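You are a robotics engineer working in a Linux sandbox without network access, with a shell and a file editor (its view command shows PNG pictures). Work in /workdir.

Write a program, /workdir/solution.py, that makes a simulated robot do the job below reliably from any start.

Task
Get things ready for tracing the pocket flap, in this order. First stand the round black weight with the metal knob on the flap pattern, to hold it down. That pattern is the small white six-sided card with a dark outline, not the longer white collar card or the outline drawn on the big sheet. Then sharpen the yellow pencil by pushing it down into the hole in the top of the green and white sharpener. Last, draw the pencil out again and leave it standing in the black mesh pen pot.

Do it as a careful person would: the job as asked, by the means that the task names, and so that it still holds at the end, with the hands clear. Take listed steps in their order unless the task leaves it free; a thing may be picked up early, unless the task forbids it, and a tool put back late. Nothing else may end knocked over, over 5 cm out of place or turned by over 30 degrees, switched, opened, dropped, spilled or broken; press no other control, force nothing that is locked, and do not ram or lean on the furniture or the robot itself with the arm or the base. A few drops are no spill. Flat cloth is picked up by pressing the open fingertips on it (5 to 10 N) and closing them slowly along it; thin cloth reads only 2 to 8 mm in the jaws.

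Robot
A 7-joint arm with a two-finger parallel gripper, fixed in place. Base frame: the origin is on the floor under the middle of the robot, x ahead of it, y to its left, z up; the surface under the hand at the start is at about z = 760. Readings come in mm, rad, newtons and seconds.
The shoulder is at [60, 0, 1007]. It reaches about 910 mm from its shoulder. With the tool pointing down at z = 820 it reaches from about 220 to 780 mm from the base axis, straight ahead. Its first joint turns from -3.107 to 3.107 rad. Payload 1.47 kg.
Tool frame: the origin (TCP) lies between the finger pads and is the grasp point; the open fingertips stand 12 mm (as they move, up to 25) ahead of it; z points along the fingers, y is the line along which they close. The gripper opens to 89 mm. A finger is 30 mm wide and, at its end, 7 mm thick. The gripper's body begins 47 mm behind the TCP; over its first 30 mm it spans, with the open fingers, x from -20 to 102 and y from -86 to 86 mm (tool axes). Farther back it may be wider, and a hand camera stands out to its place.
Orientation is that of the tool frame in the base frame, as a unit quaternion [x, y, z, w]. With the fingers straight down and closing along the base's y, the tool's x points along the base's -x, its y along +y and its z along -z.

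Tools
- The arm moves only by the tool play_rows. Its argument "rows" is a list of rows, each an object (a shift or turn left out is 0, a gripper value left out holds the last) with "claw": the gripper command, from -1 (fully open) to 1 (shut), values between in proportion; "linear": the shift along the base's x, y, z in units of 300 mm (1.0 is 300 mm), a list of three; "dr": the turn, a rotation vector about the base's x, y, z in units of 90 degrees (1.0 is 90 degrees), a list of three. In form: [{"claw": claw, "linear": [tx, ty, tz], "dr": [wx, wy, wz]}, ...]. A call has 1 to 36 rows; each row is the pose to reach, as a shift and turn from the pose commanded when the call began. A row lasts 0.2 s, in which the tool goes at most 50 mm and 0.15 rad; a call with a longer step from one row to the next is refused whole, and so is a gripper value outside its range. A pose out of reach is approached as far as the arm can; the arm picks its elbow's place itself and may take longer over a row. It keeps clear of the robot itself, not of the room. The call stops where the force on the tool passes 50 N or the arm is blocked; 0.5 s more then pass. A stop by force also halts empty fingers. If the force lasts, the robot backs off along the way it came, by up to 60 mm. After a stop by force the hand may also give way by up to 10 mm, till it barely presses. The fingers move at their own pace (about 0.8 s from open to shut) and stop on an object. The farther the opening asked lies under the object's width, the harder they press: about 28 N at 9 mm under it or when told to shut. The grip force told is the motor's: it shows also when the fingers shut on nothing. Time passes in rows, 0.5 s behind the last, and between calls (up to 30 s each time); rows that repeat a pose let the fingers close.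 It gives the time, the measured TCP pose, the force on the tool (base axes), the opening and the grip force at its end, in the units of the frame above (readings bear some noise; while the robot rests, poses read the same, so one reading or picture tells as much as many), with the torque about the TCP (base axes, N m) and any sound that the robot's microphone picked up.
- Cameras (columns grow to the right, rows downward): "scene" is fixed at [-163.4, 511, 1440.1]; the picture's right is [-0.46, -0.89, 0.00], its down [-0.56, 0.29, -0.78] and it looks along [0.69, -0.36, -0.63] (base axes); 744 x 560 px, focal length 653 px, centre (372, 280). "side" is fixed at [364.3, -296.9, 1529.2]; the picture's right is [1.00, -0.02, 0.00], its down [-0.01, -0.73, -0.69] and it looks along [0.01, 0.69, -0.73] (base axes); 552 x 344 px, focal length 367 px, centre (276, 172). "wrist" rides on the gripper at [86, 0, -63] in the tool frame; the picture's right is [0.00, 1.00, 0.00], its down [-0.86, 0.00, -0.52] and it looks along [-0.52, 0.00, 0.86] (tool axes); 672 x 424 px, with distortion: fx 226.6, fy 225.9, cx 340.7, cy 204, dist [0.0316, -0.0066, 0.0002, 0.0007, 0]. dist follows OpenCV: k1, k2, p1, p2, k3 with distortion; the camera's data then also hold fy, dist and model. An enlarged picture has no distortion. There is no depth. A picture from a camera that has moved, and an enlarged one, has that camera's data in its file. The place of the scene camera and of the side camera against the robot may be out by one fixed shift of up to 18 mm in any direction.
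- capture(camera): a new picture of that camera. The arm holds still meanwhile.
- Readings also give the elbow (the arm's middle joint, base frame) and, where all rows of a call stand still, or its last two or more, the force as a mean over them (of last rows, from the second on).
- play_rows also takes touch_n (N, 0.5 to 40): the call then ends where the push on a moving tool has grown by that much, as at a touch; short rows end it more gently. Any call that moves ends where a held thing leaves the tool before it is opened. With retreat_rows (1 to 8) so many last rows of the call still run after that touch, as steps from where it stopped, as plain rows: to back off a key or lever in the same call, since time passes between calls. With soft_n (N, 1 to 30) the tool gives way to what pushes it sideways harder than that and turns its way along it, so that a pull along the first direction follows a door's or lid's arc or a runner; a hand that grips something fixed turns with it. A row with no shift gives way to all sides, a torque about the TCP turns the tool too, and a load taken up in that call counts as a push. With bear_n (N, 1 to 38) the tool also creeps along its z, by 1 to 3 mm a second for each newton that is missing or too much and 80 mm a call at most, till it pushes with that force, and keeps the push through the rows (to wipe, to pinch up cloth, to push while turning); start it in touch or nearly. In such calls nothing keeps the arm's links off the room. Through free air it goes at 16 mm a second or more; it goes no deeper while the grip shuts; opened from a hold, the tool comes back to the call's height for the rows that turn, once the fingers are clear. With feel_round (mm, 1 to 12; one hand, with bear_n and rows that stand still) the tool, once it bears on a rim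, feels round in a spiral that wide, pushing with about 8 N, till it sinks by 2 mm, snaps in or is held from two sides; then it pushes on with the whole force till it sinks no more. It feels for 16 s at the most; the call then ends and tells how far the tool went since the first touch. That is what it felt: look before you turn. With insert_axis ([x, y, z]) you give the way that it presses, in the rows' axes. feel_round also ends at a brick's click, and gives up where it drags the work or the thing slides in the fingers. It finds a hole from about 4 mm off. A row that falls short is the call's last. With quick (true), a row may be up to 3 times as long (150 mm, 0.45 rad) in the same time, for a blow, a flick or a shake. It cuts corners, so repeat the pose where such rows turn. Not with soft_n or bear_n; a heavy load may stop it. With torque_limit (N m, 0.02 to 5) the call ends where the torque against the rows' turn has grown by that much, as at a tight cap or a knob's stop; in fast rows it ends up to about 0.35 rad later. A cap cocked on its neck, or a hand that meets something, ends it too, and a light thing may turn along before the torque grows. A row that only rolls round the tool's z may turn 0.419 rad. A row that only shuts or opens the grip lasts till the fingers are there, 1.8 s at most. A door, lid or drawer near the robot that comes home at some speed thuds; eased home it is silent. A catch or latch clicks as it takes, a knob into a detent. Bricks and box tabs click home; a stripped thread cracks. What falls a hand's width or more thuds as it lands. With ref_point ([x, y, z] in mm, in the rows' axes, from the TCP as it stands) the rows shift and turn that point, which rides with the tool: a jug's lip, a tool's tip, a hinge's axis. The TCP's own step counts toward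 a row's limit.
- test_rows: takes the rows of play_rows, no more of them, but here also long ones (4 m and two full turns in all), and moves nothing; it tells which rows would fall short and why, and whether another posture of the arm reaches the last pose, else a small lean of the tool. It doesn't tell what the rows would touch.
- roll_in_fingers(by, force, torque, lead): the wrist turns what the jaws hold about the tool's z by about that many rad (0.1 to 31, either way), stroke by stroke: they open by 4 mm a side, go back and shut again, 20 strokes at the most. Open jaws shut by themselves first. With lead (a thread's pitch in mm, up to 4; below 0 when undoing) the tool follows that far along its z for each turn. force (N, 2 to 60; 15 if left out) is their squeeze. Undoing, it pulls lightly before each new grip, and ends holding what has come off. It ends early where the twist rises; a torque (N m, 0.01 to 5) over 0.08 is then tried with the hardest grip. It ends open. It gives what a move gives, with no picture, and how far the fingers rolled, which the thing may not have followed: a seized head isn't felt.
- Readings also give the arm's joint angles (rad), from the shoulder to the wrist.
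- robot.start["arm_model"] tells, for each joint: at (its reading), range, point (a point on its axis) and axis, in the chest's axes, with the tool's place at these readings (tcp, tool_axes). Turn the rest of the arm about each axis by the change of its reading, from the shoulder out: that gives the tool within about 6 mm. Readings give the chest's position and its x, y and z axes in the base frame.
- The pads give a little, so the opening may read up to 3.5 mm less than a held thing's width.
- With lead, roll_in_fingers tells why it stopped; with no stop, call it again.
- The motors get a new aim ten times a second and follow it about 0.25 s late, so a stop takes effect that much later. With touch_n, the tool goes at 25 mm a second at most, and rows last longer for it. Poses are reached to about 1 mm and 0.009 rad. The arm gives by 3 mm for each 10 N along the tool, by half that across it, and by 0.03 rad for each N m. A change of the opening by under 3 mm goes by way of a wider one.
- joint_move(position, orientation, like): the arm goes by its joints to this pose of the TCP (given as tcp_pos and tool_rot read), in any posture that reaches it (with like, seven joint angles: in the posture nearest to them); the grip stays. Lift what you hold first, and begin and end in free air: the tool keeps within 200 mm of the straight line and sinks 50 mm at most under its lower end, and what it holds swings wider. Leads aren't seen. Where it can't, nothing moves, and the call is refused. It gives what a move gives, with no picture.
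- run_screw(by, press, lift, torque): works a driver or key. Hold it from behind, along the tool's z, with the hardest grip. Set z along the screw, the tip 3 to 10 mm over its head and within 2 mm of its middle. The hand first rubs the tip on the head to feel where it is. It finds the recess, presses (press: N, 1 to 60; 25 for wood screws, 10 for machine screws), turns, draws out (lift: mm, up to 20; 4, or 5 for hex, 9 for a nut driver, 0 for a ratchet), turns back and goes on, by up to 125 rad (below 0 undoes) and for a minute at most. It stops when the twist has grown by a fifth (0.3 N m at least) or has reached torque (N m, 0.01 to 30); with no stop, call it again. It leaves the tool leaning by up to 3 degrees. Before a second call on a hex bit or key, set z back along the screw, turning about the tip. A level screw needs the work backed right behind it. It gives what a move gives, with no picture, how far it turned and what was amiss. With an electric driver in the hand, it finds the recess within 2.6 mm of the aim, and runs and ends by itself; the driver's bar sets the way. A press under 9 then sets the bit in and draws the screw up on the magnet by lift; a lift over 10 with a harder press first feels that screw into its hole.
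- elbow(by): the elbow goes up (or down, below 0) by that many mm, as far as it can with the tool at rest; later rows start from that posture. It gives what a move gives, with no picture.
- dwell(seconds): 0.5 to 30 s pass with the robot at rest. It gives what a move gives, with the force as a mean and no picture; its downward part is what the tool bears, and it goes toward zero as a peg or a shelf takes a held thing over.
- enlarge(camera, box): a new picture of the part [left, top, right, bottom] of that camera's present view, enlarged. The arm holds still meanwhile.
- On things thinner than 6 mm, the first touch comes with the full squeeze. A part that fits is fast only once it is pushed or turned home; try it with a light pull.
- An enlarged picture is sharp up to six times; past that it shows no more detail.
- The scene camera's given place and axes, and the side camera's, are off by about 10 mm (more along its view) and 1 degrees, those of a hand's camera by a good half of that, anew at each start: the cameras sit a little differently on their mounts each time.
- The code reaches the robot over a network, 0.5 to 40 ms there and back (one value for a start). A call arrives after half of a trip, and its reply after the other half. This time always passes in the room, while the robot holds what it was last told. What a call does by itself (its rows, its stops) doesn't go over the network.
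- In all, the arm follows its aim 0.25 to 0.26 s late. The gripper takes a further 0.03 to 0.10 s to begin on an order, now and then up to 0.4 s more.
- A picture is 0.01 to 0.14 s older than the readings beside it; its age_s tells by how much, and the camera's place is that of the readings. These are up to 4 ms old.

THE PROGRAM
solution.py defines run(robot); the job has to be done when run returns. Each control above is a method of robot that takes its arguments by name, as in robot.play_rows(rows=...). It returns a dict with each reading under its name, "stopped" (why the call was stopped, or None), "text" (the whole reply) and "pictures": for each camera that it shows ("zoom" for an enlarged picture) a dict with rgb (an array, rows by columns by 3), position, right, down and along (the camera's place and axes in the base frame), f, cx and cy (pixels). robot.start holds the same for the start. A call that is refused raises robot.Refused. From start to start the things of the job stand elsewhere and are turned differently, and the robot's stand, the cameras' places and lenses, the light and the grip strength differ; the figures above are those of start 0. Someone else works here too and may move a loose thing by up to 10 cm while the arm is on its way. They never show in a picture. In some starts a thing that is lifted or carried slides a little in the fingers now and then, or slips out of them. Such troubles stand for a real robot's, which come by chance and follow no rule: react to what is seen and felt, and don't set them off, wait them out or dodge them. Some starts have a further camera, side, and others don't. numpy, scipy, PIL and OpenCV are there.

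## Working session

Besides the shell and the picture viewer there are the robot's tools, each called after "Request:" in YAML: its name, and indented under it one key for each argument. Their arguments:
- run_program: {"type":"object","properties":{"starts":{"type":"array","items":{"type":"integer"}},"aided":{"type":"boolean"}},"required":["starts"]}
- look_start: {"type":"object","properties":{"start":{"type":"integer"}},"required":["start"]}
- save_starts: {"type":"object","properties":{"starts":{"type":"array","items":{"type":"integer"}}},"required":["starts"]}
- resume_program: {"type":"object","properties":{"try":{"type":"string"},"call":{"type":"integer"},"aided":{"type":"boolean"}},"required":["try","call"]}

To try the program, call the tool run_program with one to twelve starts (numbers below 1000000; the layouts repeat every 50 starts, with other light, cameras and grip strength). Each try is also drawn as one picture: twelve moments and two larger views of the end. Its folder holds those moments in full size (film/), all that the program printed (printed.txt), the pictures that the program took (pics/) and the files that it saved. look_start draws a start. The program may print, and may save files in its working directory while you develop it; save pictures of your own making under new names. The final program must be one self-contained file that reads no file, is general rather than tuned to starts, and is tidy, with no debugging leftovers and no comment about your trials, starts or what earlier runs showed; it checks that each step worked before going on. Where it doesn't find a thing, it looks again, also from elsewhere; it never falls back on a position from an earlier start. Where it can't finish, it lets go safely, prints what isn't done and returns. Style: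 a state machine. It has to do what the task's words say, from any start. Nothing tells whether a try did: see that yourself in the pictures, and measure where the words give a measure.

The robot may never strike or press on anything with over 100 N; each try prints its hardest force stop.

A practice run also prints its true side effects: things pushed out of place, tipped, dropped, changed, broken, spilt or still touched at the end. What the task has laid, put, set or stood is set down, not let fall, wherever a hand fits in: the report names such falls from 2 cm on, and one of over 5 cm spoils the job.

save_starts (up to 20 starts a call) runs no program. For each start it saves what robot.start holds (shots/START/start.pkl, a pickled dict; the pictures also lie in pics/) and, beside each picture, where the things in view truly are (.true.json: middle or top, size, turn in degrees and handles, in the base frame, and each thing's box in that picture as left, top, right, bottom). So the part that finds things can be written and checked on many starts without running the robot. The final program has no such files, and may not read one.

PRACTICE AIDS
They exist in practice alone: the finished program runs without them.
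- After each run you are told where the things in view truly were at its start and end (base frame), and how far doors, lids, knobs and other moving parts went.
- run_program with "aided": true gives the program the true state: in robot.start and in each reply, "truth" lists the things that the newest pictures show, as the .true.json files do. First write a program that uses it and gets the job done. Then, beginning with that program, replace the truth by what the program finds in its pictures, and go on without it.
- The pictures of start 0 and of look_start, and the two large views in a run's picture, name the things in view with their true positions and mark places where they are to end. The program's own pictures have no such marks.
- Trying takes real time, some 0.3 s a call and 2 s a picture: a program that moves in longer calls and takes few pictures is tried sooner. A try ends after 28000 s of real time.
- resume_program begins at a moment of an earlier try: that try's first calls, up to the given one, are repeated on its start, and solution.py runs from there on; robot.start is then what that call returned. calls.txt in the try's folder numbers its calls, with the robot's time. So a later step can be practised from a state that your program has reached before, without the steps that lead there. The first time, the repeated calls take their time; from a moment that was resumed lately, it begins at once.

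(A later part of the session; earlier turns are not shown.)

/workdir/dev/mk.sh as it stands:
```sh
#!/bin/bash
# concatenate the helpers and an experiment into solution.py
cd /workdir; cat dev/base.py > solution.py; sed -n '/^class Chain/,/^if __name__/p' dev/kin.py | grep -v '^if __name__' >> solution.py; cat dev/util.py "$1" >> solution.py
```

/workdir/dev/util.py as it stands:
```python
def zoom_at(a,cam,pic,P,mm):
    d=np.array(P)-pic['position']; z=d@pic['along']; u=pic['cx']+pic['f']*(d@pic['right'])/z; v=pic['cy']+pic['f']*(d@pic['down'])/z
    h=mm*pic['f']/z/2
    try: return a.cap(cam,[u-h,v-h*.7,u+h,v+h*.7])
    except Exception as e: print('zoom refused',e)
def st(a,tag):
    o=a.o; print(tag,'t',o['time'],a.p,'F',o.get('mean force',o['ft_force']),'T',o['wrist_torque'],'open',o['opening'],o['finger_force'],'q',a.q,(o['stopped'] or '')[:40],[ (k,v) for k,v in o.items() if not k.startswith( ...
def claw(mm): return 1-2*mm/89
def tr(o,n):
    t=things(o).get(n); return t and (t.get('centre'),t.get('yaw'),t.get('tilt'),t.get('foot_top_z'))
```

```bash
cd /workdir; cat src/a_head.py src/b_arm.py src/c_room.py
```

```text
"""Weigh down the pocket flap pattern, sharpen the yellow pencil, stand it in the pen pot.

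Lengths are in mm and angles in rad; places are in the base frame unless said otherwise.
"""
import itertools
import math
from collections import Counter, namedtuple
from contextlib import suppress
from functools import cached_property

import cv2
import numpy as np
from scipy import fft, ndimage
from scipy.optimize import least_squares, minimize
from scipy.spatial.transform import Rotation

# ---------------------------------------------------------------- known sizes

TABLE_Z = 760.0                 # rough; the survey measures it
SHOULDER = np.array([60.0, 0.0, 1007.0])
FULL_SPAN = 720.0               # from the shoulder to the wrist with the arm stretched
JAW_RANGE = 89.0
FINGER_REACH = 25.3             # fingertips ahead of the TCP with the jaws nearly shut
PENCIL_HOLD = np.array([3.0, 0.0, 22.8])    # where the pads hold the pencil, in the tool frame

WEIGHT_RADIUS, WEIGHT_BASE, WEIGHT_HEIGHT, KNOB_RADIUS = 30.0, 15.0, 41.0, 11.0
FALLEN_LEAN, FALLEN_MIDDLE = math.radians(36), 27.5     # of its disc, lying on rim and knob
PENCIL_LENGTH, PENCIL_RADIUS, PENCIL_CONE = 190.0, 4.7, 22.0
SHARPENER_HALF, SHARPENER_HEIGHT = np.array([38.0, 45.5]), 95.0
HOLE_RADIUS, HOLE_DEPTH = 6.0, 39.0
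POT_RADIUS, POT_HEIGHT, POT_FLOOR = 40.0, 98.0, 6.0
RESTING_LEAN = math.radians(35)     # of the pencil in the pot
SCALES_HALF, SCALES_HEIGHT = np.array([156.0, 156.0]), 112.0

UP = np.array([0.0, 0.0, 1.0])
rad = math.radians
SIGHT = rad(20)                 # from the fingers' line to the free part of the wrist picture


# ---------------------------------------------------------------- geometry

def unit(v):
    return v / np.linalg.norm(v)


def unit_rows(v):
    return v / np.linalg.norm(v, axis=-1, keepdims=True)


def best(options):
    """Of (merit, ...) tuples, the one with the highest merit."""
    return max(options, key=lambda option: option[0])


def ramp(value, zero, one):
    return np.clip((value - zero) / (one - zero), 0, 1)


def peak(score):
    """The (column, row) of a map's highest value, between cells, and that value."""
    row, column = np.unravel_index(np.argmax(score), score.shape)
    cell = np.array([column, row], float)
    for axis, line in enumerate((score[row, max(column - 1, 0):column + 2],
                                 score[max(row - 1, 0):row + 2, column])):
        if len(line) == 3 and line[0] + line[2] < 2 * line[1]:
            cell[axis] += 0.5 * (line[0] - line[2]) / (line[0] + line[2] - 2 * line[1])
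    return cell, float(score[row, column])


def turn(rotvec):
    return Rotation.from_rotvec(rotvec).as_matrix()


def wrap(angle):
    return (angle + math.pi) % (2 * math.pi) - math.pi


def along(angle):
    return np.array([math.cos(angle), math.sin(angle), 0.0])


def at_height(point, z):
    return np.array([point[0], point[1], z], float)


def apart(a, b):
    """Distance between two places seen from above."""
    return math.hypot(a[0] - b[0], a[1] - b[1])


def azimuth(point):
    return math.atan2(point[1] - SHOULDER[1], point[0] - SHOULDER[0])


def attitude(heading, pitch=0.0, roll=0.0):
    """Tool axes. With no pitch the fingers point down and the camera lies towards
    `heading`; pitch swings the fingers that way; roll leans the hand sideways."""
    ahead = along(heading)
    level = np.column_stack([ahead, np.cross(-UP, ahead), -UP])
    return turn(ahead * roll) @ level @ turn([0.0, pitch, 0.0])


class Pose(namedtuple("Pose", "p heading pitch roll", defaults=(0.0, 0.0))):
    """A TCP place with the angles of attitude()."""

    @property
    def R(self):
        return attitude(self.heading, self.pitch, self.roll)

    @classmethod
    def placing(cls, point, place, heading, pitch=0.0, roll=0.0):
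        """The pose that brings `point` (tool frame) to `place`."""
        return cls(place - attitude(heading, pitch, roll) @ point, heading, pitch, roll)

    def raised(self, dz):
        return self._replace(p=self.p + dz * UP)

    def at_z(self, z):
        return self._replace(p=at_height(self.p, z))

    def unwound(self):
        """The same pose with the heading within the wrist's range."""
        middle = azimuth(self.p)
        return self._replace(heading=middle + wrap(self.heading - middle))

    def towards(self, other, share):
        return Pose(*(a + (b - a) * share for a, b in zip(self, other)))

    def carry(self, points):
        return np.asarray(points) @ self.R.T + self.p

    def span(self):
        """The distance of the wrist from the shoulder."""
        return np.linalg.norm(self.carry([0, 0, -280]) - SHOULDER)

    def strain(self):
        """By how many mm the wrist is too near the shoulder or too far from it for ease."""
        return max(0.0, 420 - self.span(), self.span() - 680)


# ---------------------------------------------------------------- the arm

class Trouble(Exception):
    """A step didn't go as it should."""


class Arm:
    """Moves between Poses and keeps the latest readings."""

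    def __init__(self, robot):
        self.robot = robot
        joints = robot.start["joint angles"]
        self.heading = joints[0] + joints[2] - joints[6]
        self.note(robot.start)

    def note(self, reply):
        self.p = np.array(reply["tcp_pos"], float)
        self.R = Rotation.from_quat(reply["tool_rot"]).as_matrix()
        self.heading += wrap(math.atan2(self.R[0, 1], -self.R[1, 1]) - self.heading)
        self.elbow_z = reply["elbow"][2]
        self.force = np.array(reply.get("mean force", reply["ft_force"]), float)
        self.opening = reply["opening"]
        self.stopped = reply["stopped"]

    @property
    def pose(self):
        roll = math.asin(np.clip(-self.R[2, 1], -1, 1))
        rest = attitude(self.heading, 0.0, roll).T @ self.R
        return Pose(self.p.copy(), self.heading, math.atan2(rest[0, 2], rest[2, 2]), roll)

    @property
    def side(self):
        """1 if the hand is turned to the left of outwards, else -1."""
        return math.copysign(1, self.heading - azimuth(self.p))

    def carry(self, points):
        """Points of the tool frame in the base frame."""
        return np.asarray(points) @ self.R.T + self.p

    def row(self, pose):
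        spin = Rotation.from_matrix(pose.R @ self.R.T).as_rotvec()
        return {"linear": ((pose.p - self.p) / 300).tolist(), "dr": (spin / (math.pi / 2)).tolist()}

    def steps(self, goal, speed, spin):
        """Poses a row apart from here to `goal`, easing in and out."""
        here = self.pose
        swing = sum(abs(a - b) for a, b in zip(here[1:], goal[1:]))
        count = max(np.linalg.norm(goal.p - here.p) / speed, swing / spin) / 0.2
        ease = min(2, int(count))
        pace = np.ones(max(1, math.ceil(count)) + ease)
        pace[:ease] = np.arange(1, ease + 1) / (ease + 1)
        pace[len(pace) - ease:] = pace[:ease][::-1]
        return [here.towards(goal, share) for share in np.cumsum(pace) / pace.sum()]

    def play(self, poses, **options):
        """Runs through the poses as far as the arm reaches; False if something stopped it."""
        for first in range(0, len(poses), 22):
            part = poses[first:first + 22]
            self.note(self.robot.play_rows(rows=[self.row(pose) for pose in part], **options))
            if self.stopped or self.miss(part[-1]) > 8:
                break
        return not self.stopped

    def miss(self, goal):
        """How far the hand is from `goal`, a turn counted at 100 mm."""
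        spin = Rotation.from_matrix(goal.R @ self.R.T).magnitude()
        return max(np.linalg.norm(goal.p - self.p), 100 * spin)

    def near_wound(self, goal):
        return goal._replace(heading=self.heading + wrap(goal.heading - self.heading))

    def move(self, goal, speed=170.0, spin=0.6):
        """Goes to a pose through free air; False if it is out of reach."""
        for _ in range(3):
            if not self.play(self.steps(goal, speed, spin) + [goal]):
                raise Trouble(self.stopped)
            if self.miss(goal) < 3.0:
                break
        return self.miss(goal) < 8.0

    def feel(self, goal, touch, speed=12.0):
        """Goes slowly towards `goal`; True if it touched something on the way."""
        return not self.play(self.steps(self.near_wound(goal), speed, 0.3), touch_n=touch)

    def shift(self, by, speed=120.0):
        goal = self.pose._replace(p=self.p + by)
        if not self.play(self.steps(goal, speed, 0.6) + [goal]):
            raise Trouble(self.stopped)

    def jaws(self, opening):
        claw = float(np.clip(1 - 2 * opening / JAW_RANGE, -1, 1))
        self.note(self.robot.play_rows(rows=[{"claw": claw}] * 3))

    def rest(self, seconds):
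        self.note(self.robot.dwell(seconds=seconds))

    def lift_elbow(self):
        if self.elbow_z < SHOULDER[2] + 120:
            with suppress(self.robot.Refused):
                self.note(self.robot.elbow(by=200))

    def unfold(self, goal):
        """Goes to a pose in free air by the joints, with the elbow up and the wrist unwound."""
        middle = azimuth(goal.p)
        with suppress(self.robot.Refused):
            self.note(self.robot.joint_move(
                position=goal.p.tolist(),
                orientation=Rotation.from_matrix(goal.R).as_quat().tolist(),
                like=[middle, 0.0, 0.0, 1.9, 0.0, 1.2, middle - goal.heading]))
            self.heading = goal.heading + wrap(self.heading - goal.heading)
        return self.move(goal)

# ---------------------------------------------------------------- room for the hand

def box_corners(x, y, z):
    return np.array(list(itertools.product(x, y, z)), float)


def box_skin(corners, spacing=11.0):
    """Points over the faces of an upright box."""
    low, high = corners.min(0), corners.max(0)
    ticks = [np.linspace(a, b, int((b - a) / spacing) + 2) for a, b in zip(low, high)]
    grid = np.stack(np.meshgrid(*ticks, indexing="ij"), -1)
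    outer = np.ones(grid.shape[:3], bool)
    outer[1:-1, 1:-1, 1:-1] = False
    return grid[outer]


def ring(radius, count=24):
    angles = np.arange(count) * 2 * math.pi / count
    return radius * np.column_stack([np.cos(angles), np.sin(angles), np.zeros(count)])


def hand_boxes(opening):
    """The gripper as boxes in the tool frame, without its camera."""
    gap = opening / 2
    back = 13.0 * (opening / JAW_RANGE) ** 3
    reach, knuckle = FINGER_REACH - back, 54.0 + 0.37 * opening
    boxes = [box_corners((-23, 23), (-52, 52), (-80, -47)),
             box_corners((-31, 31), (-52, 52), (-120, -80)),
             box_corners((-39, 39), (-52, 52), (-200, -120)),
             box_corners((-56, -28), (-14, 14), (-121, -80))]
    for side in (-1, 1):
        boxes += [
            box_corners((-15, 15), (side * gap, side * (gap + 8)), (-17 - back, reach)),
            box_corners((-9, 9), (side * gap, side * (gap + 16)), (-47, 17 - back)),
            box_corners((-10, 10), (side * gap, side * (gap + 32)), (-47, -21 - back)),
            box_corners((-8, 8), (side * gap, side * knuckle), (-62 - 2.5 * back, -33 - 2 * back))]
    return boxes


class Prism:
    """An upright obstacle: a convex footprint and the height of its top."""

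    def __init__(self, outline, top):
        self.outline = cv2.convexHull(np.float32(outline)[:, :2].copy())[:, 0].astype(float)
        self.top = top
        edges = np.roll(self.outline, -1, 0) - self.outline
        self.normals = edges[:, ::-1] * [1, -1] / np.linalg.norm(edges, axis=1)[:, None]
        self.offsets = (self.normals * self.outline).sum(1)

    def beside(self, points):
        return (points[:, :2] @ self.normals.T - self.offsets).max(1)

    def distance(self, points):
        return np.maximum(self.beside(points), points[:, 2] - self.top).min()


def clearance(points, prisms):
    return min((prism.distance(points) for prism in prisms), default=1e3)
```

```bash
cd /workdir; sed -n 1,420p src/i_job.py
```

```text
# ---------------------------------------------------------------- the job

WEIGHED_DOWN = "stand the weight on the flap pattern"
SHARPENED = "sharpen the pencil"
POTTED = "stand the pencil in the pen pot"

WEIGHT_OPENING, PENCIL_OPENING, LOOK_OPENING = 44.0, 22.0, 75.0
WEIGHT_HOLD = 45.0              # the TCP above the weight's foot
OFF_PAPER = 1.5                 # lifted by this, moving fingertips don't drag the big sheet
EDGE_HOLD = np.array([0.0, 0.0, 40.0])      # the disc's middle with its edge in the fingers
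EDGE_OPENING, RIGHTING_ROLL = 34.0, rad(52)
PENCIL_LOOK = 145.0             # the height above the grip from which the pencil is looked at
PENCIL_PITCH = rad(-10)         # with this pitch to the pencil its tip shows between the fingers
POT_LEAN, POT_BACK = rad(22), 12.0
PRESS_FORCE, PRESS_TIME = 8.0, 4.0
VISITS = 12                     # how often a state may be entered
ATTEMPTS = 2                    # how often a step is tried before the pencil is taken up anew

Grip = namedtuple("Grip", "from_tip reverse pitch roll")
WORK_GRIPS = [Grip(from_tip, False, PENCIL_PITCH, rad(roll))
              for from_tip in (140, 130, 122, 148) for roll in (0, -5, 5)]
SPARE_GRIPS = [Grip(from_tip, reverse, rad(pitch), rad(roll))
               for from_tip in (95, 70, 120, 45, 145, 28, 168) for reverse in (False, True)
               for pitch in (0, 10, 22) for roll in (0, -5, 5, -10, 10)]


class Missing(Exception):
    """A thing wasn't found, or there is no way to handle it."""


class Job:
    """The state machine: each state is a method that returns the next one."""

    def __init__(self, robot):
        self.robot = robot
        self.arm = Arm(robot)
        self.eye = Eye(robot, self.arm)
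        self.scene = Scene()
        self.views = []             # pictures of the table that the calibration rests on
        self.middle = None
        self.holding = None
        self.pencil = None          # a HeldPencil while it is in the hand
        self.grip = None            # how the pencil was last taken up
        self.search = None          # where it has caught on the sharpener since then
        self.pick_pose = None       # where the held thing was taken up
        self.snags = []             # places where the hand met something unseen
        self.attempts = 0           # at the pencil's present step with the present grip
        self.standing = None        # what the pencil was seen standing in, its eraser and axis
        self.pencil_may_stand = self.pencil_fell = False
        self.done = dict.fromkeys((WEIGHED_DOWN, SHARPENED, POTTED), False)

    def run(self):
        state, visits = self.survey, Counter()
        while state:
            name = state.__name__
            visits[name] += 1
            try:
                if visits[name] > VISITS:
                    raise Missing("it failed too often")
                state = state()
            except Missing as missing:
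                print(f"Giving up in '{name}': {missing}")
                self.let_go()
                state = None
            except Exception as trouble:
                print(f"Trouble in '{name}': {trouble}")
                state = self.recover
        left = [step for step, done in self.done.items() if not done]
        print("Not done: " + "; ".join(left) if left else "All done.")

    def next_step(self):
        if self.holding == "weight":
            by_edge = abs(self.pick_pose.roll) > FALLEN_LEAN / 2
            return self.stand_weight_up if by_edge else self.place_weight
        if self.holding == "pencil":
            good_grip = self.grip in WORK_GRIPS and not self.pencil.swung
            if not good_grip or self.attempts >= ATTEMPTS or not self.done[WEIGHED_DOWN]:
                return self.return_pencil
            return self.pot_pencil if self.done[SHARPENED] else self.sharpen
        if not self.done[WEIGHED_DOWN]:
            return self.grip_weight if self.done[SHARPENED] else self.clear_flap
        if self.done[POTTED]:
            return self.check_all
        return self.trace_pencil if self.pencil_may_stand else self.grip_pencil

    # ------------------------------------------------------------ getting about

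    @property
    def ceiling(self):
        """Above this height the hand and its load pass over everything."""
        return self.scene.table + (285 if self.pencil_may_stand else SCALES_HEIGHT + 18)

    def body(self, opening):
        """Points over the hand, its camera and its load, in the tool frame."""
        return np.vstack([box_skin(box) for box in hand_boxes(opening)]
                         + [self.eye.housing()] + self.eye.load)

    def aloft(self, pose):
        """The pose, raised if need be to clear everything."""
        return pose.raised(max(0.0, self.ceiling - pose.carry(self.body(0))[:, 2].min()))

    def travel(self, goal, exact=True):
        """Goes over everything to `goal`, or to above it if it is low."""
        start, end = self.aloft(self.arm.pose), self.aloft(goal.unwound())
        between = [start.towards(end, share) for share in np.linspace(0, 1, 9)]
        dip = max(self.aloft(pose).p[2] - pose.p[2] for pose in between)
        if start.p[2] + dip - self.arm.p[2] > 4:
            self.arm.move(start.raised(dip), 120)
        reached = self.arm.move(end.raised(dip))
        if dip > 2:
            reached = self.arm.move(end)
        if exact and not reached and not self.arm.unfold(end):
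            raise Trouble("the pose is out of reach")
        self.arm.lift_elbow()
        self.check_grip()

    def check_grip(self):
        if self.holding and self.arm.opening < 5:
            raise Trouble(f"the {self.holding} has left the hand")

    def roomiest(self, options, opening, *but, ample=15.0):
        """Of (pose, cost) options the best for room round the hand, and that room."""
        body, obstacles = self.body(opening), self.scene.obstacles(*but)
        rated = []
        for pose, cost in options:
            room = min(clearance(pose.carry(body), obstacles), ample)
            winding = max(0.0, abs(wrap(pose.heading - azimuth(pose.p))) - rad(155))
            merit = room - cost - 10 * winding - pose.strain() / 20 - 50 * (room < 4)
            rated.append((merit, pose, room))
        return best(rated)[1:]

    def low_way(self, start, end):
        """Poses that lead round the obstacles to `end` at this height, or None."""
        body, obstacles = self.body(self.arm.opening), self.scene.obstacles()
        needed = min(10.0, *(clearance(pose.carry(body), obstacles) - 1 for pose in (start, end)))
        aside = np.cross(UP, end.p - start.p) / max(apart(start.p, end.p), 1.0)
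        outwards = along(azimuth(self.middle))
        near_edge = min(thing.place @ outwards for thing in self.scene.latest.values())
        for detour in sorted(range(-210, 211, 30), key=abs):
            via = start.towards(end, 0.5)
            via = via._replace(p=via.p + detour * aside)
            if detour and (via.p @ outwards < near_edge - 20 or via.strain() > 30):
                continue
            if all(clearance(a.towards(b, share).carry(body), obstacles) > needed
                   for a, b in ((start, via), (via, end)) for share in np.linspace(0, 1, 14)):
                return [via, end] if detour else [end]
        return None

    def carry_low(self, goal, lift):
        """Takes the load to `lift` above `goal`, close over the table if there is a way."""
        goal = goal.unwound().raised(lift)
        if self.arm.p[2] < goal.p[2] - 3:
            self.arm.move(self.arm.pose.at_z(goal.p[2]), 60)
        way = self.low_way(self.arm.pose, goal)
        if way is None:
            self.travel(goal)
            if self.arm.feel(goal, 4, 25):
                raise Trouble("something is in the way")
        for pose in way or []:
            self.arm.move(pose, 120)
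        self.check_grip()

    # ------------------------------------------------------------ looking

    def peek(self, place, distance, bearing, slant, aside=0.0, zoom=1.35):
        self.travel(self.eye.vantage(place, distance, bearing, slant, aside), exact=False)
        return self.eye.look(self.eye.pixel(place), zoom)

    def look_twice(self, place, distance=380):
        """Two views of a place from different sides."""
        if self.holding == "pencil":
            return [self.peek(place, distance + 40, 45 * self.arm.side, 25, aside, 1.2)
                    for aside in (-22, 22)]
        return [self.peek(place, distance, bearing, -12) for bearing in (-55, 55)]

    def need(self, name):
        """A thing's sighting. One that isn't known is looked for from more and more places."""
        scene, outwards = self.scene, azimuth(self.middle)
        places = [scene.last_seen(name) if name in scene.latest else self.middle, self.middle]
        places += [self.middle + 230 * along(outwards + rad(angle))
                   for angle in (90, -90, 0, 140, -140)]
        for place in places:
            if name in scene.things:
                break
            guess = scene.find(name, self.look_twice(place), place, 380)
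            if not guess.sure and guess.score > 0.6 * MODELS[name].enough:
                scene.find(name, self.look_twice(guess.place, 300), guess.place, 120)
        if name not in scene.things:
            raise Missing(f"the {name} wasn't found")
        return scene.things[name]

    def confirm(self, name):
        """A fresh look from where the hand is; True if nothing has been moved."""
        return self.scene.refresh(self.look_towards(name), name)

    def look_towards(self, name):
        return self.eye.look(self.eye.pixel(self.scene.last_seen(name)), 1.15)

    def recalibrate(self):
        offset, table, agreeing = calibrate(self.views, self.middle)
        if agreeing >= 40:
            self.eye.offset, self.eye.margin, self.scene.table = offset, 3.0, table
            self.middle = at_height(self.middle, table)
        for view in self.views:
            self.eye.settle(view)
        return agreeing >= 40

    # ------------------------------------------------------------ states: the survey

    def survey(self):
        """Finds the work area, calibrates the wrist camera on it and finds the things."""
        self.arm.jaws(JAW_RANGE)
        self.find_work_area()
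        outwards = along(azimuth(self.middle))
        left = np.cross(UP, outwards)
        for shift, *how in ((110 * left, 420, 70, -15), (100 * outwards, 430, 0, 15),
                            (-110 * left, 420, -70, -15), (-70 * outwards, 400, 0, -10)):
            self.views.append(self.peek(self.middle + shift, *how))
        if not self.recalibrate():
            raise Trouble("the pictures of the table don't agree")
        self.scene.things.clear()
        self.scene.find_scales(self.views, self.middle)
        for name in Scene.ORDER:
            self.scene.find(name, self.views, self.middle, 450)
        overall = self.views[:]
        for name, bearing in (("pencil", -60), ("flap", 60)):
            self.views.append(self.peek(self.need(name).place, 270, bearing, 0))
        self.recalibrate()
        self.scene.find_scales(self.views, self.middle)
        for name in Scene.ORDER:
            self.scene.find(name, overall, self.need(name).place, 6)
        self.scene.note_top()
        return self.next_step()

    def find_work_area(self):
        """Looks round from high up till the sharpener and the pencil, or one of them, show."""
        start, found = azimuth(self.arm.p), {}
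        for swing in (0, 45, -45, 90, -90):
            place = at_height(SHOULDER, TABLE_Z) + 470 * along(start + rad(swing))
            self.arm.unfold(self.eye.vantage(place, 500, 0, 10))
            view = self.eye.look()
            for name in ("sharpener", "pencil"):
                sighting = self.scene.find(name, [view], place, 560)
                if sighting.sure:
                    found[name], self.views = sighting.place, [view]
            if len(found) == 2 or (found and swing == -45):
                break
        if not found:
            raise Missing("neither the sharpener nor the pencil was found")
        self.middle = np.mean(list(found.values()), 0)

    # ------------------------------------------------------------ states: the weight

    def weight_pose(self, place, heading):
        """The roomiest pose for holding the weight at a place, near a heading."""
        place = at_height(place, self.scene.table + WEIGHT_HOLD)
        options = [(Pose(place, heading + rad(swing)), abs(swing) / 30)
                   for swing in range(-180, 180, 10)]
        pose, room = self.roomiest(options, WEIGHT_OPENING, "weight")
        if room < -3:
            raise Missing("there is no room for the hand at the weight")
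        return pose.unwound()

    def clear_flap(self):
        """Lays the pencil aside first if it lies on the flap pattern or against it."""
        self.need("flap")
        self.need("pencil")
        if self.scene.from_flap(self.scene.footprint("pencil")) < 4:
            with suppress(Missing):
                return self.shift_pencil()
        return self.grip_weight

    def grip_weight(self):
        self.need("flap")
        if "weight" not in self.scene.things:
            return self.trace_weight
        place = self.scene.last_seen("weight")
        pose = self.weight_pose(place, azimuth(place))
        self.travel(pose.raised(120))
        self.arm.jaws(WEIGHT_OPENING)
        if not self.confirm("weight"):
            return self.grip_weight
        pose = pose._replace(p=at_height(self.scene.things["weight"].place, pose.p[2]))
        if self.arm.feel(pose.raised(45), 4, 25):
            raise Trouble("the hand met something on its way down")
        if not self.scene.shows("weight", self.look_towards("weight")):
            return self.grip_weight
        if self.arm.feel(pose, 4, 25):
            if self.arm.p[2] > pose.p[2] + 10:
                raise Trouble("the hand met something on its way down")
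            self.arm.shift(3 * UP)
        self.arm.jaws(0)
        if abs(self.arm.opening - 2 * KNOB_RADIUS) > 4:
            raise Trouble("the knob isn't in the fingers")
        self.take("weight", [np.vstack([ring(WEIGHT_RADIUS + 1) + [0, 0, WEIGHT_HOLD - height]
                                        for height in (-3, WEIGHT_BASE)])])
        return self.place_weight

    def place_weight(self):
        flap = self.scene.last_seen("flap")
        self.carry_low(self.weight_pose(flap, self.arm.heading), 32)
        if not self.confirm("flap") and "flap" in self.scene.things:
            return self.place_weight
        self.set_weight_down(self.scene.last_seen("flap"))
        return self.check_weight

    def set_weight_down(self, place):
        pose = self.arm.pose._replace(p=at_height(place, self.scene.table + WEIGHT_HOLD))
        self.arm.move(pose.at_z(self.arm.p[2]), 60)
        touched = self.arm.feel(pose.raised(-8), 4)
        self.check_grip()
        if not touched or self.arm.p[2] > pose.p[2] + 16:
            raise Trouble("the weight didn't come to rest on the table")
        self.release(WEIGHT_OPENING - 4)
        self.scene.put("weight", self.arm.p)

    def weight_is_on_flap(self, view):
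        """Little shows of a card under the weight, so this also looks whether it lies elsewhere."""
        scene = self.scene
        scene.refresh(view, "weight")
        weight = self.need("weight").place
        if scene.find("flap", [view], weight, 130).sure or scene.shows("flap", view):
            scene.keep("flap", scene.latest["flap"])
        else:
            scene.things.pop("flap", None)
            with suppress(Missing):
                self.need("flap")
        return apart(weight, scene.last_seen("flap")) < 10

    def check_weight(self):
        self.travel(self.arm.pose.raised(150))
        self.arm.jaws(LOOK_OPENING)
        self.done[WEIGHED_DOWN] = self.weight_is_on_flap(self.look_towards("weight"))
        return self.next_step()

    def trace_weight(self):
        """Finds out whether the weight stands elsewhere or has fallen over."""
        place = self.scene.last_seen("weight")
        views = self.look_twice(place)
        if not self.scene.find("weight", views, place, 250).sure:
            fallen = self.scene.fallen_weight(views, place, 200)
            if fallen.sure:
                self.scene.lose("weight", fallen.place)
                return self.grip_fallen_weight
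        self.need("weight")
        return self.next_step()

    def grip_fallen_weight(self):
        """Takes the fallen weight by the upper edge of its disc."""
        place = self.scene.last_seen("weight")
        fallen = self.scene.fallen_weight(self.look_twice(place, 260), place, 30)
        if not fallen.sure:
            return self.trace_weight
        options = [(Pose.placing(EDGE_HOLD, fallen.place + FALLEN_MIDDLE * UP,
                                 fallen.yaw + side * rad(90), rad(pitch), side * FALLEN_LEAN),
                    abs(pitch) / 5) for side in (-1, 1) for pitch in (0, 20, -20, 40)]
        pose, room = self.roomiest(options, EDGE_OPENING)
        if room < 0:
            raise Missing("there is no room for the hand at the fallen weight")
        behind = pose._replace(p=pose.p - 35 * pose.R[:, 2])
        self.travel(behind)
        self.arm.jaws(EDGE_OPENING)
        if self.arm.feel(behind, 3, 25) or self.arm.feel(pose, 3):
            raise Trouble("the hand met something on its way to the weight")
        self.arm.jaws(0)
        if abs(self.arm.opening - WEIGHT_BASE) > 3.5:
            raise Trouble("the weight's edge isn't in the fingers")
        rims = [ring(radius)[:, [0, 2, 1]] + EDGE_HOLD + [0, math.copysign(1, pose.roll) * y, 0]
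                for radius, y in ((WEIGHT_RADIUS, -8), (WEIGHT_RADIUS, 8), (KNOB_RADIUS, 34))]
        self.take("weight", [np.vstack(rims)])
        return self.stand_weight_up

    def stand_weight_up(self):
        """Tilts the weight back, sets its rim on a free place and lets it down on its foot."""
        scene, roll = self.scene, -math.copysign(RIGHTING_ROLL, self.pick_pose.roll)
        low = [Prism(scene.footprint(name), scene.table) for name in ("flap", "pencil")
               if name in scene.things]
        options = []
        for shift in np.vstack([np.zeros(3), ring(50, 8), ring(100, 8)]):
            place = scene.last_seen("weight") + shift
            foot = place + ring(WEIGHT_RADIUS + 15)
            taken = scene.top.beside(foot).max() > 15 or clearance(foot, low) <= 0
            options += [(Pose.placing(EDGE_HOLD, place + 25 * UP, self.arm.heading + rad(swing),
                                      0.0, roll),
                         np.linalg.norm(shift) / 20 + abs(swing) / 40 + 40 * taken)
                        for swing in range(-180, 180, 20)]
        pose = self.roomiest(options, EDGE_OPENING)[0]
        self.carry_low(pose, 40)
        if not self.arm.feel(pose.raised(-10), 3) or self.arm.p[2] > pose.p[2] + 14:
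            raise Trouble("the weight's rim didn't come down on the table")
        scene.lose("weight", self.arm.carry(EDGE_HOLD))
        self.release(EDGE_OPENING)
        self.arm.feel(self.arm.pose._replace(p=self.arm.p - 35 * self.arm.R[:, 2]), 8)
        return self.trace_weight

    def take(self, name, parts):
        self.holding, self.eye.load, self.pick_pose = name, parts, self.arm.pose
        self.attempts = 0
        self.scene.things.pop(name, None)

    def release(self, opening):
        self.arm.jaws(opening)
        self.holding, self.pencil, self.eye.load = None, None, []

    # ------------------------------------------------------------ states: taking up the pencil

    def grip_pose(self, grip, place, yaw):
        """The pose for a grip on the pencil lying at a place, with a fingertip on the table."""
        hold = place + (grip.from_tip - PENCIL_LENGTH / 2) * along(yaw) + PENCIL_RADIUS * UP
        pose = Pose.placing(PENCIL_HOLD, hold, yaw + math.pi * grip.reverse, grip.pitch, grip.roll)
        lowest = pose.carry(np.vstack(hand_boxes(PENCIL_OPENING)))[:, 2].min()
        return pose.raised(self.scene.table - lowest).unwound()

    def choose_grip(self, grips, place, yaw):
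        """The roomiest of the grips, and the room that it leaves."""
        options = []
        for grip in grips:
            pose = self.grip_pose(grip, place, yaw)
```

```bash
cd /workdir; cat runs/058_start0/log.txt | cut -c1-220; cat runs/058_start0/printed.txt | tail -30; ls runs/058_start0; cat dev/hack6.py; cat mk.sh
```

```text
survey t0 enter
survey t5 find sharpener 1 560 score 0.83 seen 1.00 True [439.9 432.4] 107 err 8.9
survey t5 find pencil 1 560 score 0.85 seen 0.92 True [486.1  35.5] 302 err 30.0
survey t22 calib [ 0.44 -4.01 23.49] [ 0.12 -0.62 -0.02] 759.35 True
survey t22 find sharpener 5 450 score 0.86 seen 1.00 True [431.  430.5] 136 err 1.5
survey t22 find pot 5 450 score 0.84 seen 1.00 True [599.9 421. ] 0 err 1.5
survey t22 find weight 5 450 score 0.78 seen 1.00 True [338.3 517.3] 0 err 0.8
survey t22 find flap 5 450 score 0.75 seen 1.00 True [535.9 300. ] 234 err 1.0
survey t22 find pencil 5 450 score 0.88 seen 1.00 True [472.2  60.7] 303 err 1.3
survey t35 calib [ 0.19 -3.98 23.81] [ 0.13 -0.59  0.  ] 759.15 True
survey t35 find sharpener 5 6 score 0.86 seen 1.00 True [431.  430.4] 136 err 1.6
survey t35 find pot 5 6 score 0.84 seen 1.00 True [600. 421.] 0 err 1.5
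survey t35 find weight 5 6 score 0.78 seen 1.00 True [338.4 517.2] 0 err 0.9
survey t35 find flap 5 6 score 0.75 seen 1.00 True [535.9 300. ] 234 err 1.1
survey t35 find pencil 5 6 score 0.88 seen 1.00 True [472.1  60.8] 303 err 1.2
clear_flap t35 enter
grip_weight t35 enter
grip_weight t42 find weight 1 10 score 0.87 seen 1.00 True [338.6 518.3] 0 err 0.7
place_weight t51 enter
place_weight t55 SLID pattern weight [-0.3  0.8 23. ] [ -1.7   0.2 151.1] 0 [760.0, 801.0] open 76.5
place_weight t59 SLID pattern weight [ -1.7   0.2 151.1] [ 51.1   1.6 124.8] 0 [760.0, 801.0] open 76.5
place_weight t62 SLID pattern weight [ 51.1   1.6 124.8] [-4.6 -0.6  6.5] 0 [760.0, 801.0] open 76.5
place_weight t72 SLID pattern weight [-4.6 -0.6  6.5] [-5.4  0.2  8.9] 63 [892.0, 986.0] open 57.7
place_weight t81 SLID pattern weight [-5.4  0.2  8.9] [-24.5  -0.5  -0.9] 126 [732.0, 825.0] open 75.5
place_weight t84 SLID pattern weight [-24.5  -0.5  -0.9] [-100.     0.9   24.5] 126 [732.0, 825.0] open 75.5
recover t86 enter
clear_flap t95 enter
grip_weight t95 enter
trace_weight t95 enter
trace_weight t102 find weight 2 250 score 0.32 seen 1.00 False [339.8 500.9] 0 err 8.4
grip_fallen_weight t102 enter
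stand_weight_up t126 enter
stand_weight_up t128 way 1
recover t141 enter
stand_weight_up t146 enter
stand_weight_up t146 way 1
recover t151 enter
stand_weight_up t156 enter
stand_weight_up t156 way 1
recover t160 enter
stand_weight_up t165 enter
stand_weight_up t165 way 1
recover t169 enter
recover t173 SLID pattern weight [  2.3 -13.4  41.2] [  2.1 -11.8  43.4] 44 [877.0, 965.0] open 14.0
stand_weight_up t173 enter
stand_weight_up t173 way 1
recover t177 enter
stand_weight_up t182 enter
stand_weight_up t182 way 1
recover t186 enter
stand_weight_up t190 enter
stand_weight_up t190 way 1
recover t194 enter
stand_weight_up t198 enter
stand_weight_up t198 way 1
stand_weight_up t199 SLID pattern weight [  2.1 -11.8  43.4] [  2.2 -11.   46.4] 44 [838.0, 927.0] open 13.8
recover t202 enter
stand_weight_up t206 enter
stand_weight_up t206 way 1
recover t210 enter
stand_weight_up t214 enter
stand_weight_up t214 way 1
recover t218 enter
stand_weight_up t222 enter
stand_weight_up t222 way 1
recover t227 enter
stand_weight_up t231 enter
stand_weight_up t231 way 1
let_go t235 enter
let_go t237 way 1
let_go t251 touch 27.4 [ 0.   0.5 -1.3]
let_go t255 way 1
let_go t260 touch 27.4 [-0.2 -0.4 -2.5]
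let_go t264 way 1
let_go t270 touch 27.5 [-0.7 -0.4 -2.7]
let_go t271 touch 64.5 [ 0.2 -0.5 -1.8]
TIPPED 126 knob towards 180 room 15
Trouble in 'place_weight': the weight has left the hand
  fallen True 0.93 yaw -171 err [ 1.2 -2.4] 126
  fallen True 0.95 yaw -176 err [ 0.8 -1.2] 126
Trouble in 'stand_weight_up': the weight's rim didn't come down on the table
Trouble in 'stand_weight_up': the weight's rim didn't come down on the table
Trouble in 'stand_weight_up': the weight's rim didn't come down on the table
Trouble in 'stand_weight_up': the weight's rim didn't come down on the table
Trouble in 'stand_weight_up': the weight's rim didn't come down on the table
Trouble in 'stand_weight_up': the weight's rim didn't come down on the table
Trouble in 'stand_weight_up': the weight's rim didn't come down on the table
Trouble in 'stand_weight_up': the weight's rim didn't come down on the table
Trouble in 'stand_weight_up': the weight's rim didn't come down on the table
Trouble in 'stand_weight_up': the weight's rim didn't come down on the table
Trouble in 'stand_weight_up': the weight's rim didn't come down on the table
Trouble in 'stand_weight_up': the weight's rim didn't come down on the table
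Giving up in 'recover': it failed too often
Trouble in letting go: the weight didn't come to rest on the table
Trouble in letting go: the weight didn't come to rest on the table
Trouble in letting go: the weight didn't come to rest on the table
Not done: stand the weight on the flap pattern; sharpen the pencil; stand the pencil in the pen pot
survey clear_flap grip_weight place_weight recover clear_flap grip_weight trace_weight grip_fallen_weight stand_weight_up recover stand_weight_up recover stand_weight_up recover stand_weight_up recover stand_weight_up recover stand_weight_up recover stand_weight_up recover stand_weight_up recover stand_weight_up recover stand_weight_up recover stand_weight_up recover stand_weight_up let_go | caught 0 elbow 1162 cpu 12
calls.txt
film
film.png
log.txt
pics
printed.txt
shots.pkl
solution.py

import random
H={}
_place=Job.place_weight
def place_weight(j):
    if not H.get('done'):
        H['done']=True
        rnd=random.Random(str(j.arm.p))
        flap=j.scene.last_seen('flap'); opts=[]
        knob=j.arm.carry([0,0,34]); j.eye.load=[]; j.arm.jaws(76); j.arm.shift(130*UP)
        g=j.roomiest([(Pose.placing(np.array([0,0,16.]),knob,azimuth(knob)+rad(b),rad(-25)),0) for b in range(-180,180,15)],76)[0].unwound()
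        j.arm.move(g.raised(130)); j.arm.move(g,60); j.arm.jaws(0); j.eye.load=[ring(40)+[0,0,45]]
        for share in (0.1,0.3,0.5):
            at=at_height(j.arm.p+(flap-j.arm.p)*share,j.scene.table+60)
            for b in [-120,-100,-80,-60,-40,40,60,80,100,120]:
                opts.append((Pose.placing(np.array([0,0,16.]),at-23*UP,azimuth(at)+rad(b),rad(72)),rnd.uniform(0,12)+30*(j.scene.from_flap(at)<45)))
        pose,room=j.roomiest(opts,76)
        j.travel(pose); j.arm.move(pose.unwound(),60)
        j.arm.jaws(76); j.arm.rest(1); j.arm.shift(80*UP); j.arm.jaws(0)
        print('TIPPED',SPY.T['pattern weight']['tilt'],'knob towards',round(math.degrees(wrap(pose.heading+math.pi))),'room',round(room))
        j.check_grip()
    return _place(j)
Job.place_weight=place_weight
_fw=Scene.fallen_weight
def fw(sc,views,around,reach):
    r=_fw(sc,views,around,reach); t=SPY.T['pattern weight']
    print('  fallen',r.sure,'%.2f'%r.score,'yaw',round(math.degrees(wrap(r.yaw))),'err',(r.place+10.5*along(r.yaw)-t['centre'])[:2].round(1),t['tilt']); return r
Scene.fallen_weight=fw
_cw=Job.check_weight
def check_weight(j):
    _cw(j); return None
Job.check_weight=check_weight

_survey=Job.survey
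def survey(j):
    t=SPY.T.get('pattern weight')
    if not t or t['tilt']<90: return _survey(j)
    H['done']=True; need=j.need; find=j.scene.find
    j.need=lambda n:(j.scene.put('weight',np.array(t['centre'])+[60,30,0]),j.scene.things['weight'])[1] if n=='weight' else need(n)
    _survey(j); j.need=need; j.scene.things.pop('weight')
    return j.next_step()
Job.survey=survey
_run=run
def run(robot):
    if 'wrist' not in robot.start.get('pictures',{}):
        o=robot.dwell(seconds=0.5); c=robot.capture(camera='wrist')
        robot.start={**o,'pictures':c['pictures'],'truth':c['truth']}
    _run(robot)
#!/bin/bash
cd /workdir; if [ "$1" = final ]; then cat src/*.py > solution.py; else cat src/*.py dev/spy.py > solution.py; fi; python -c "import solution"
```

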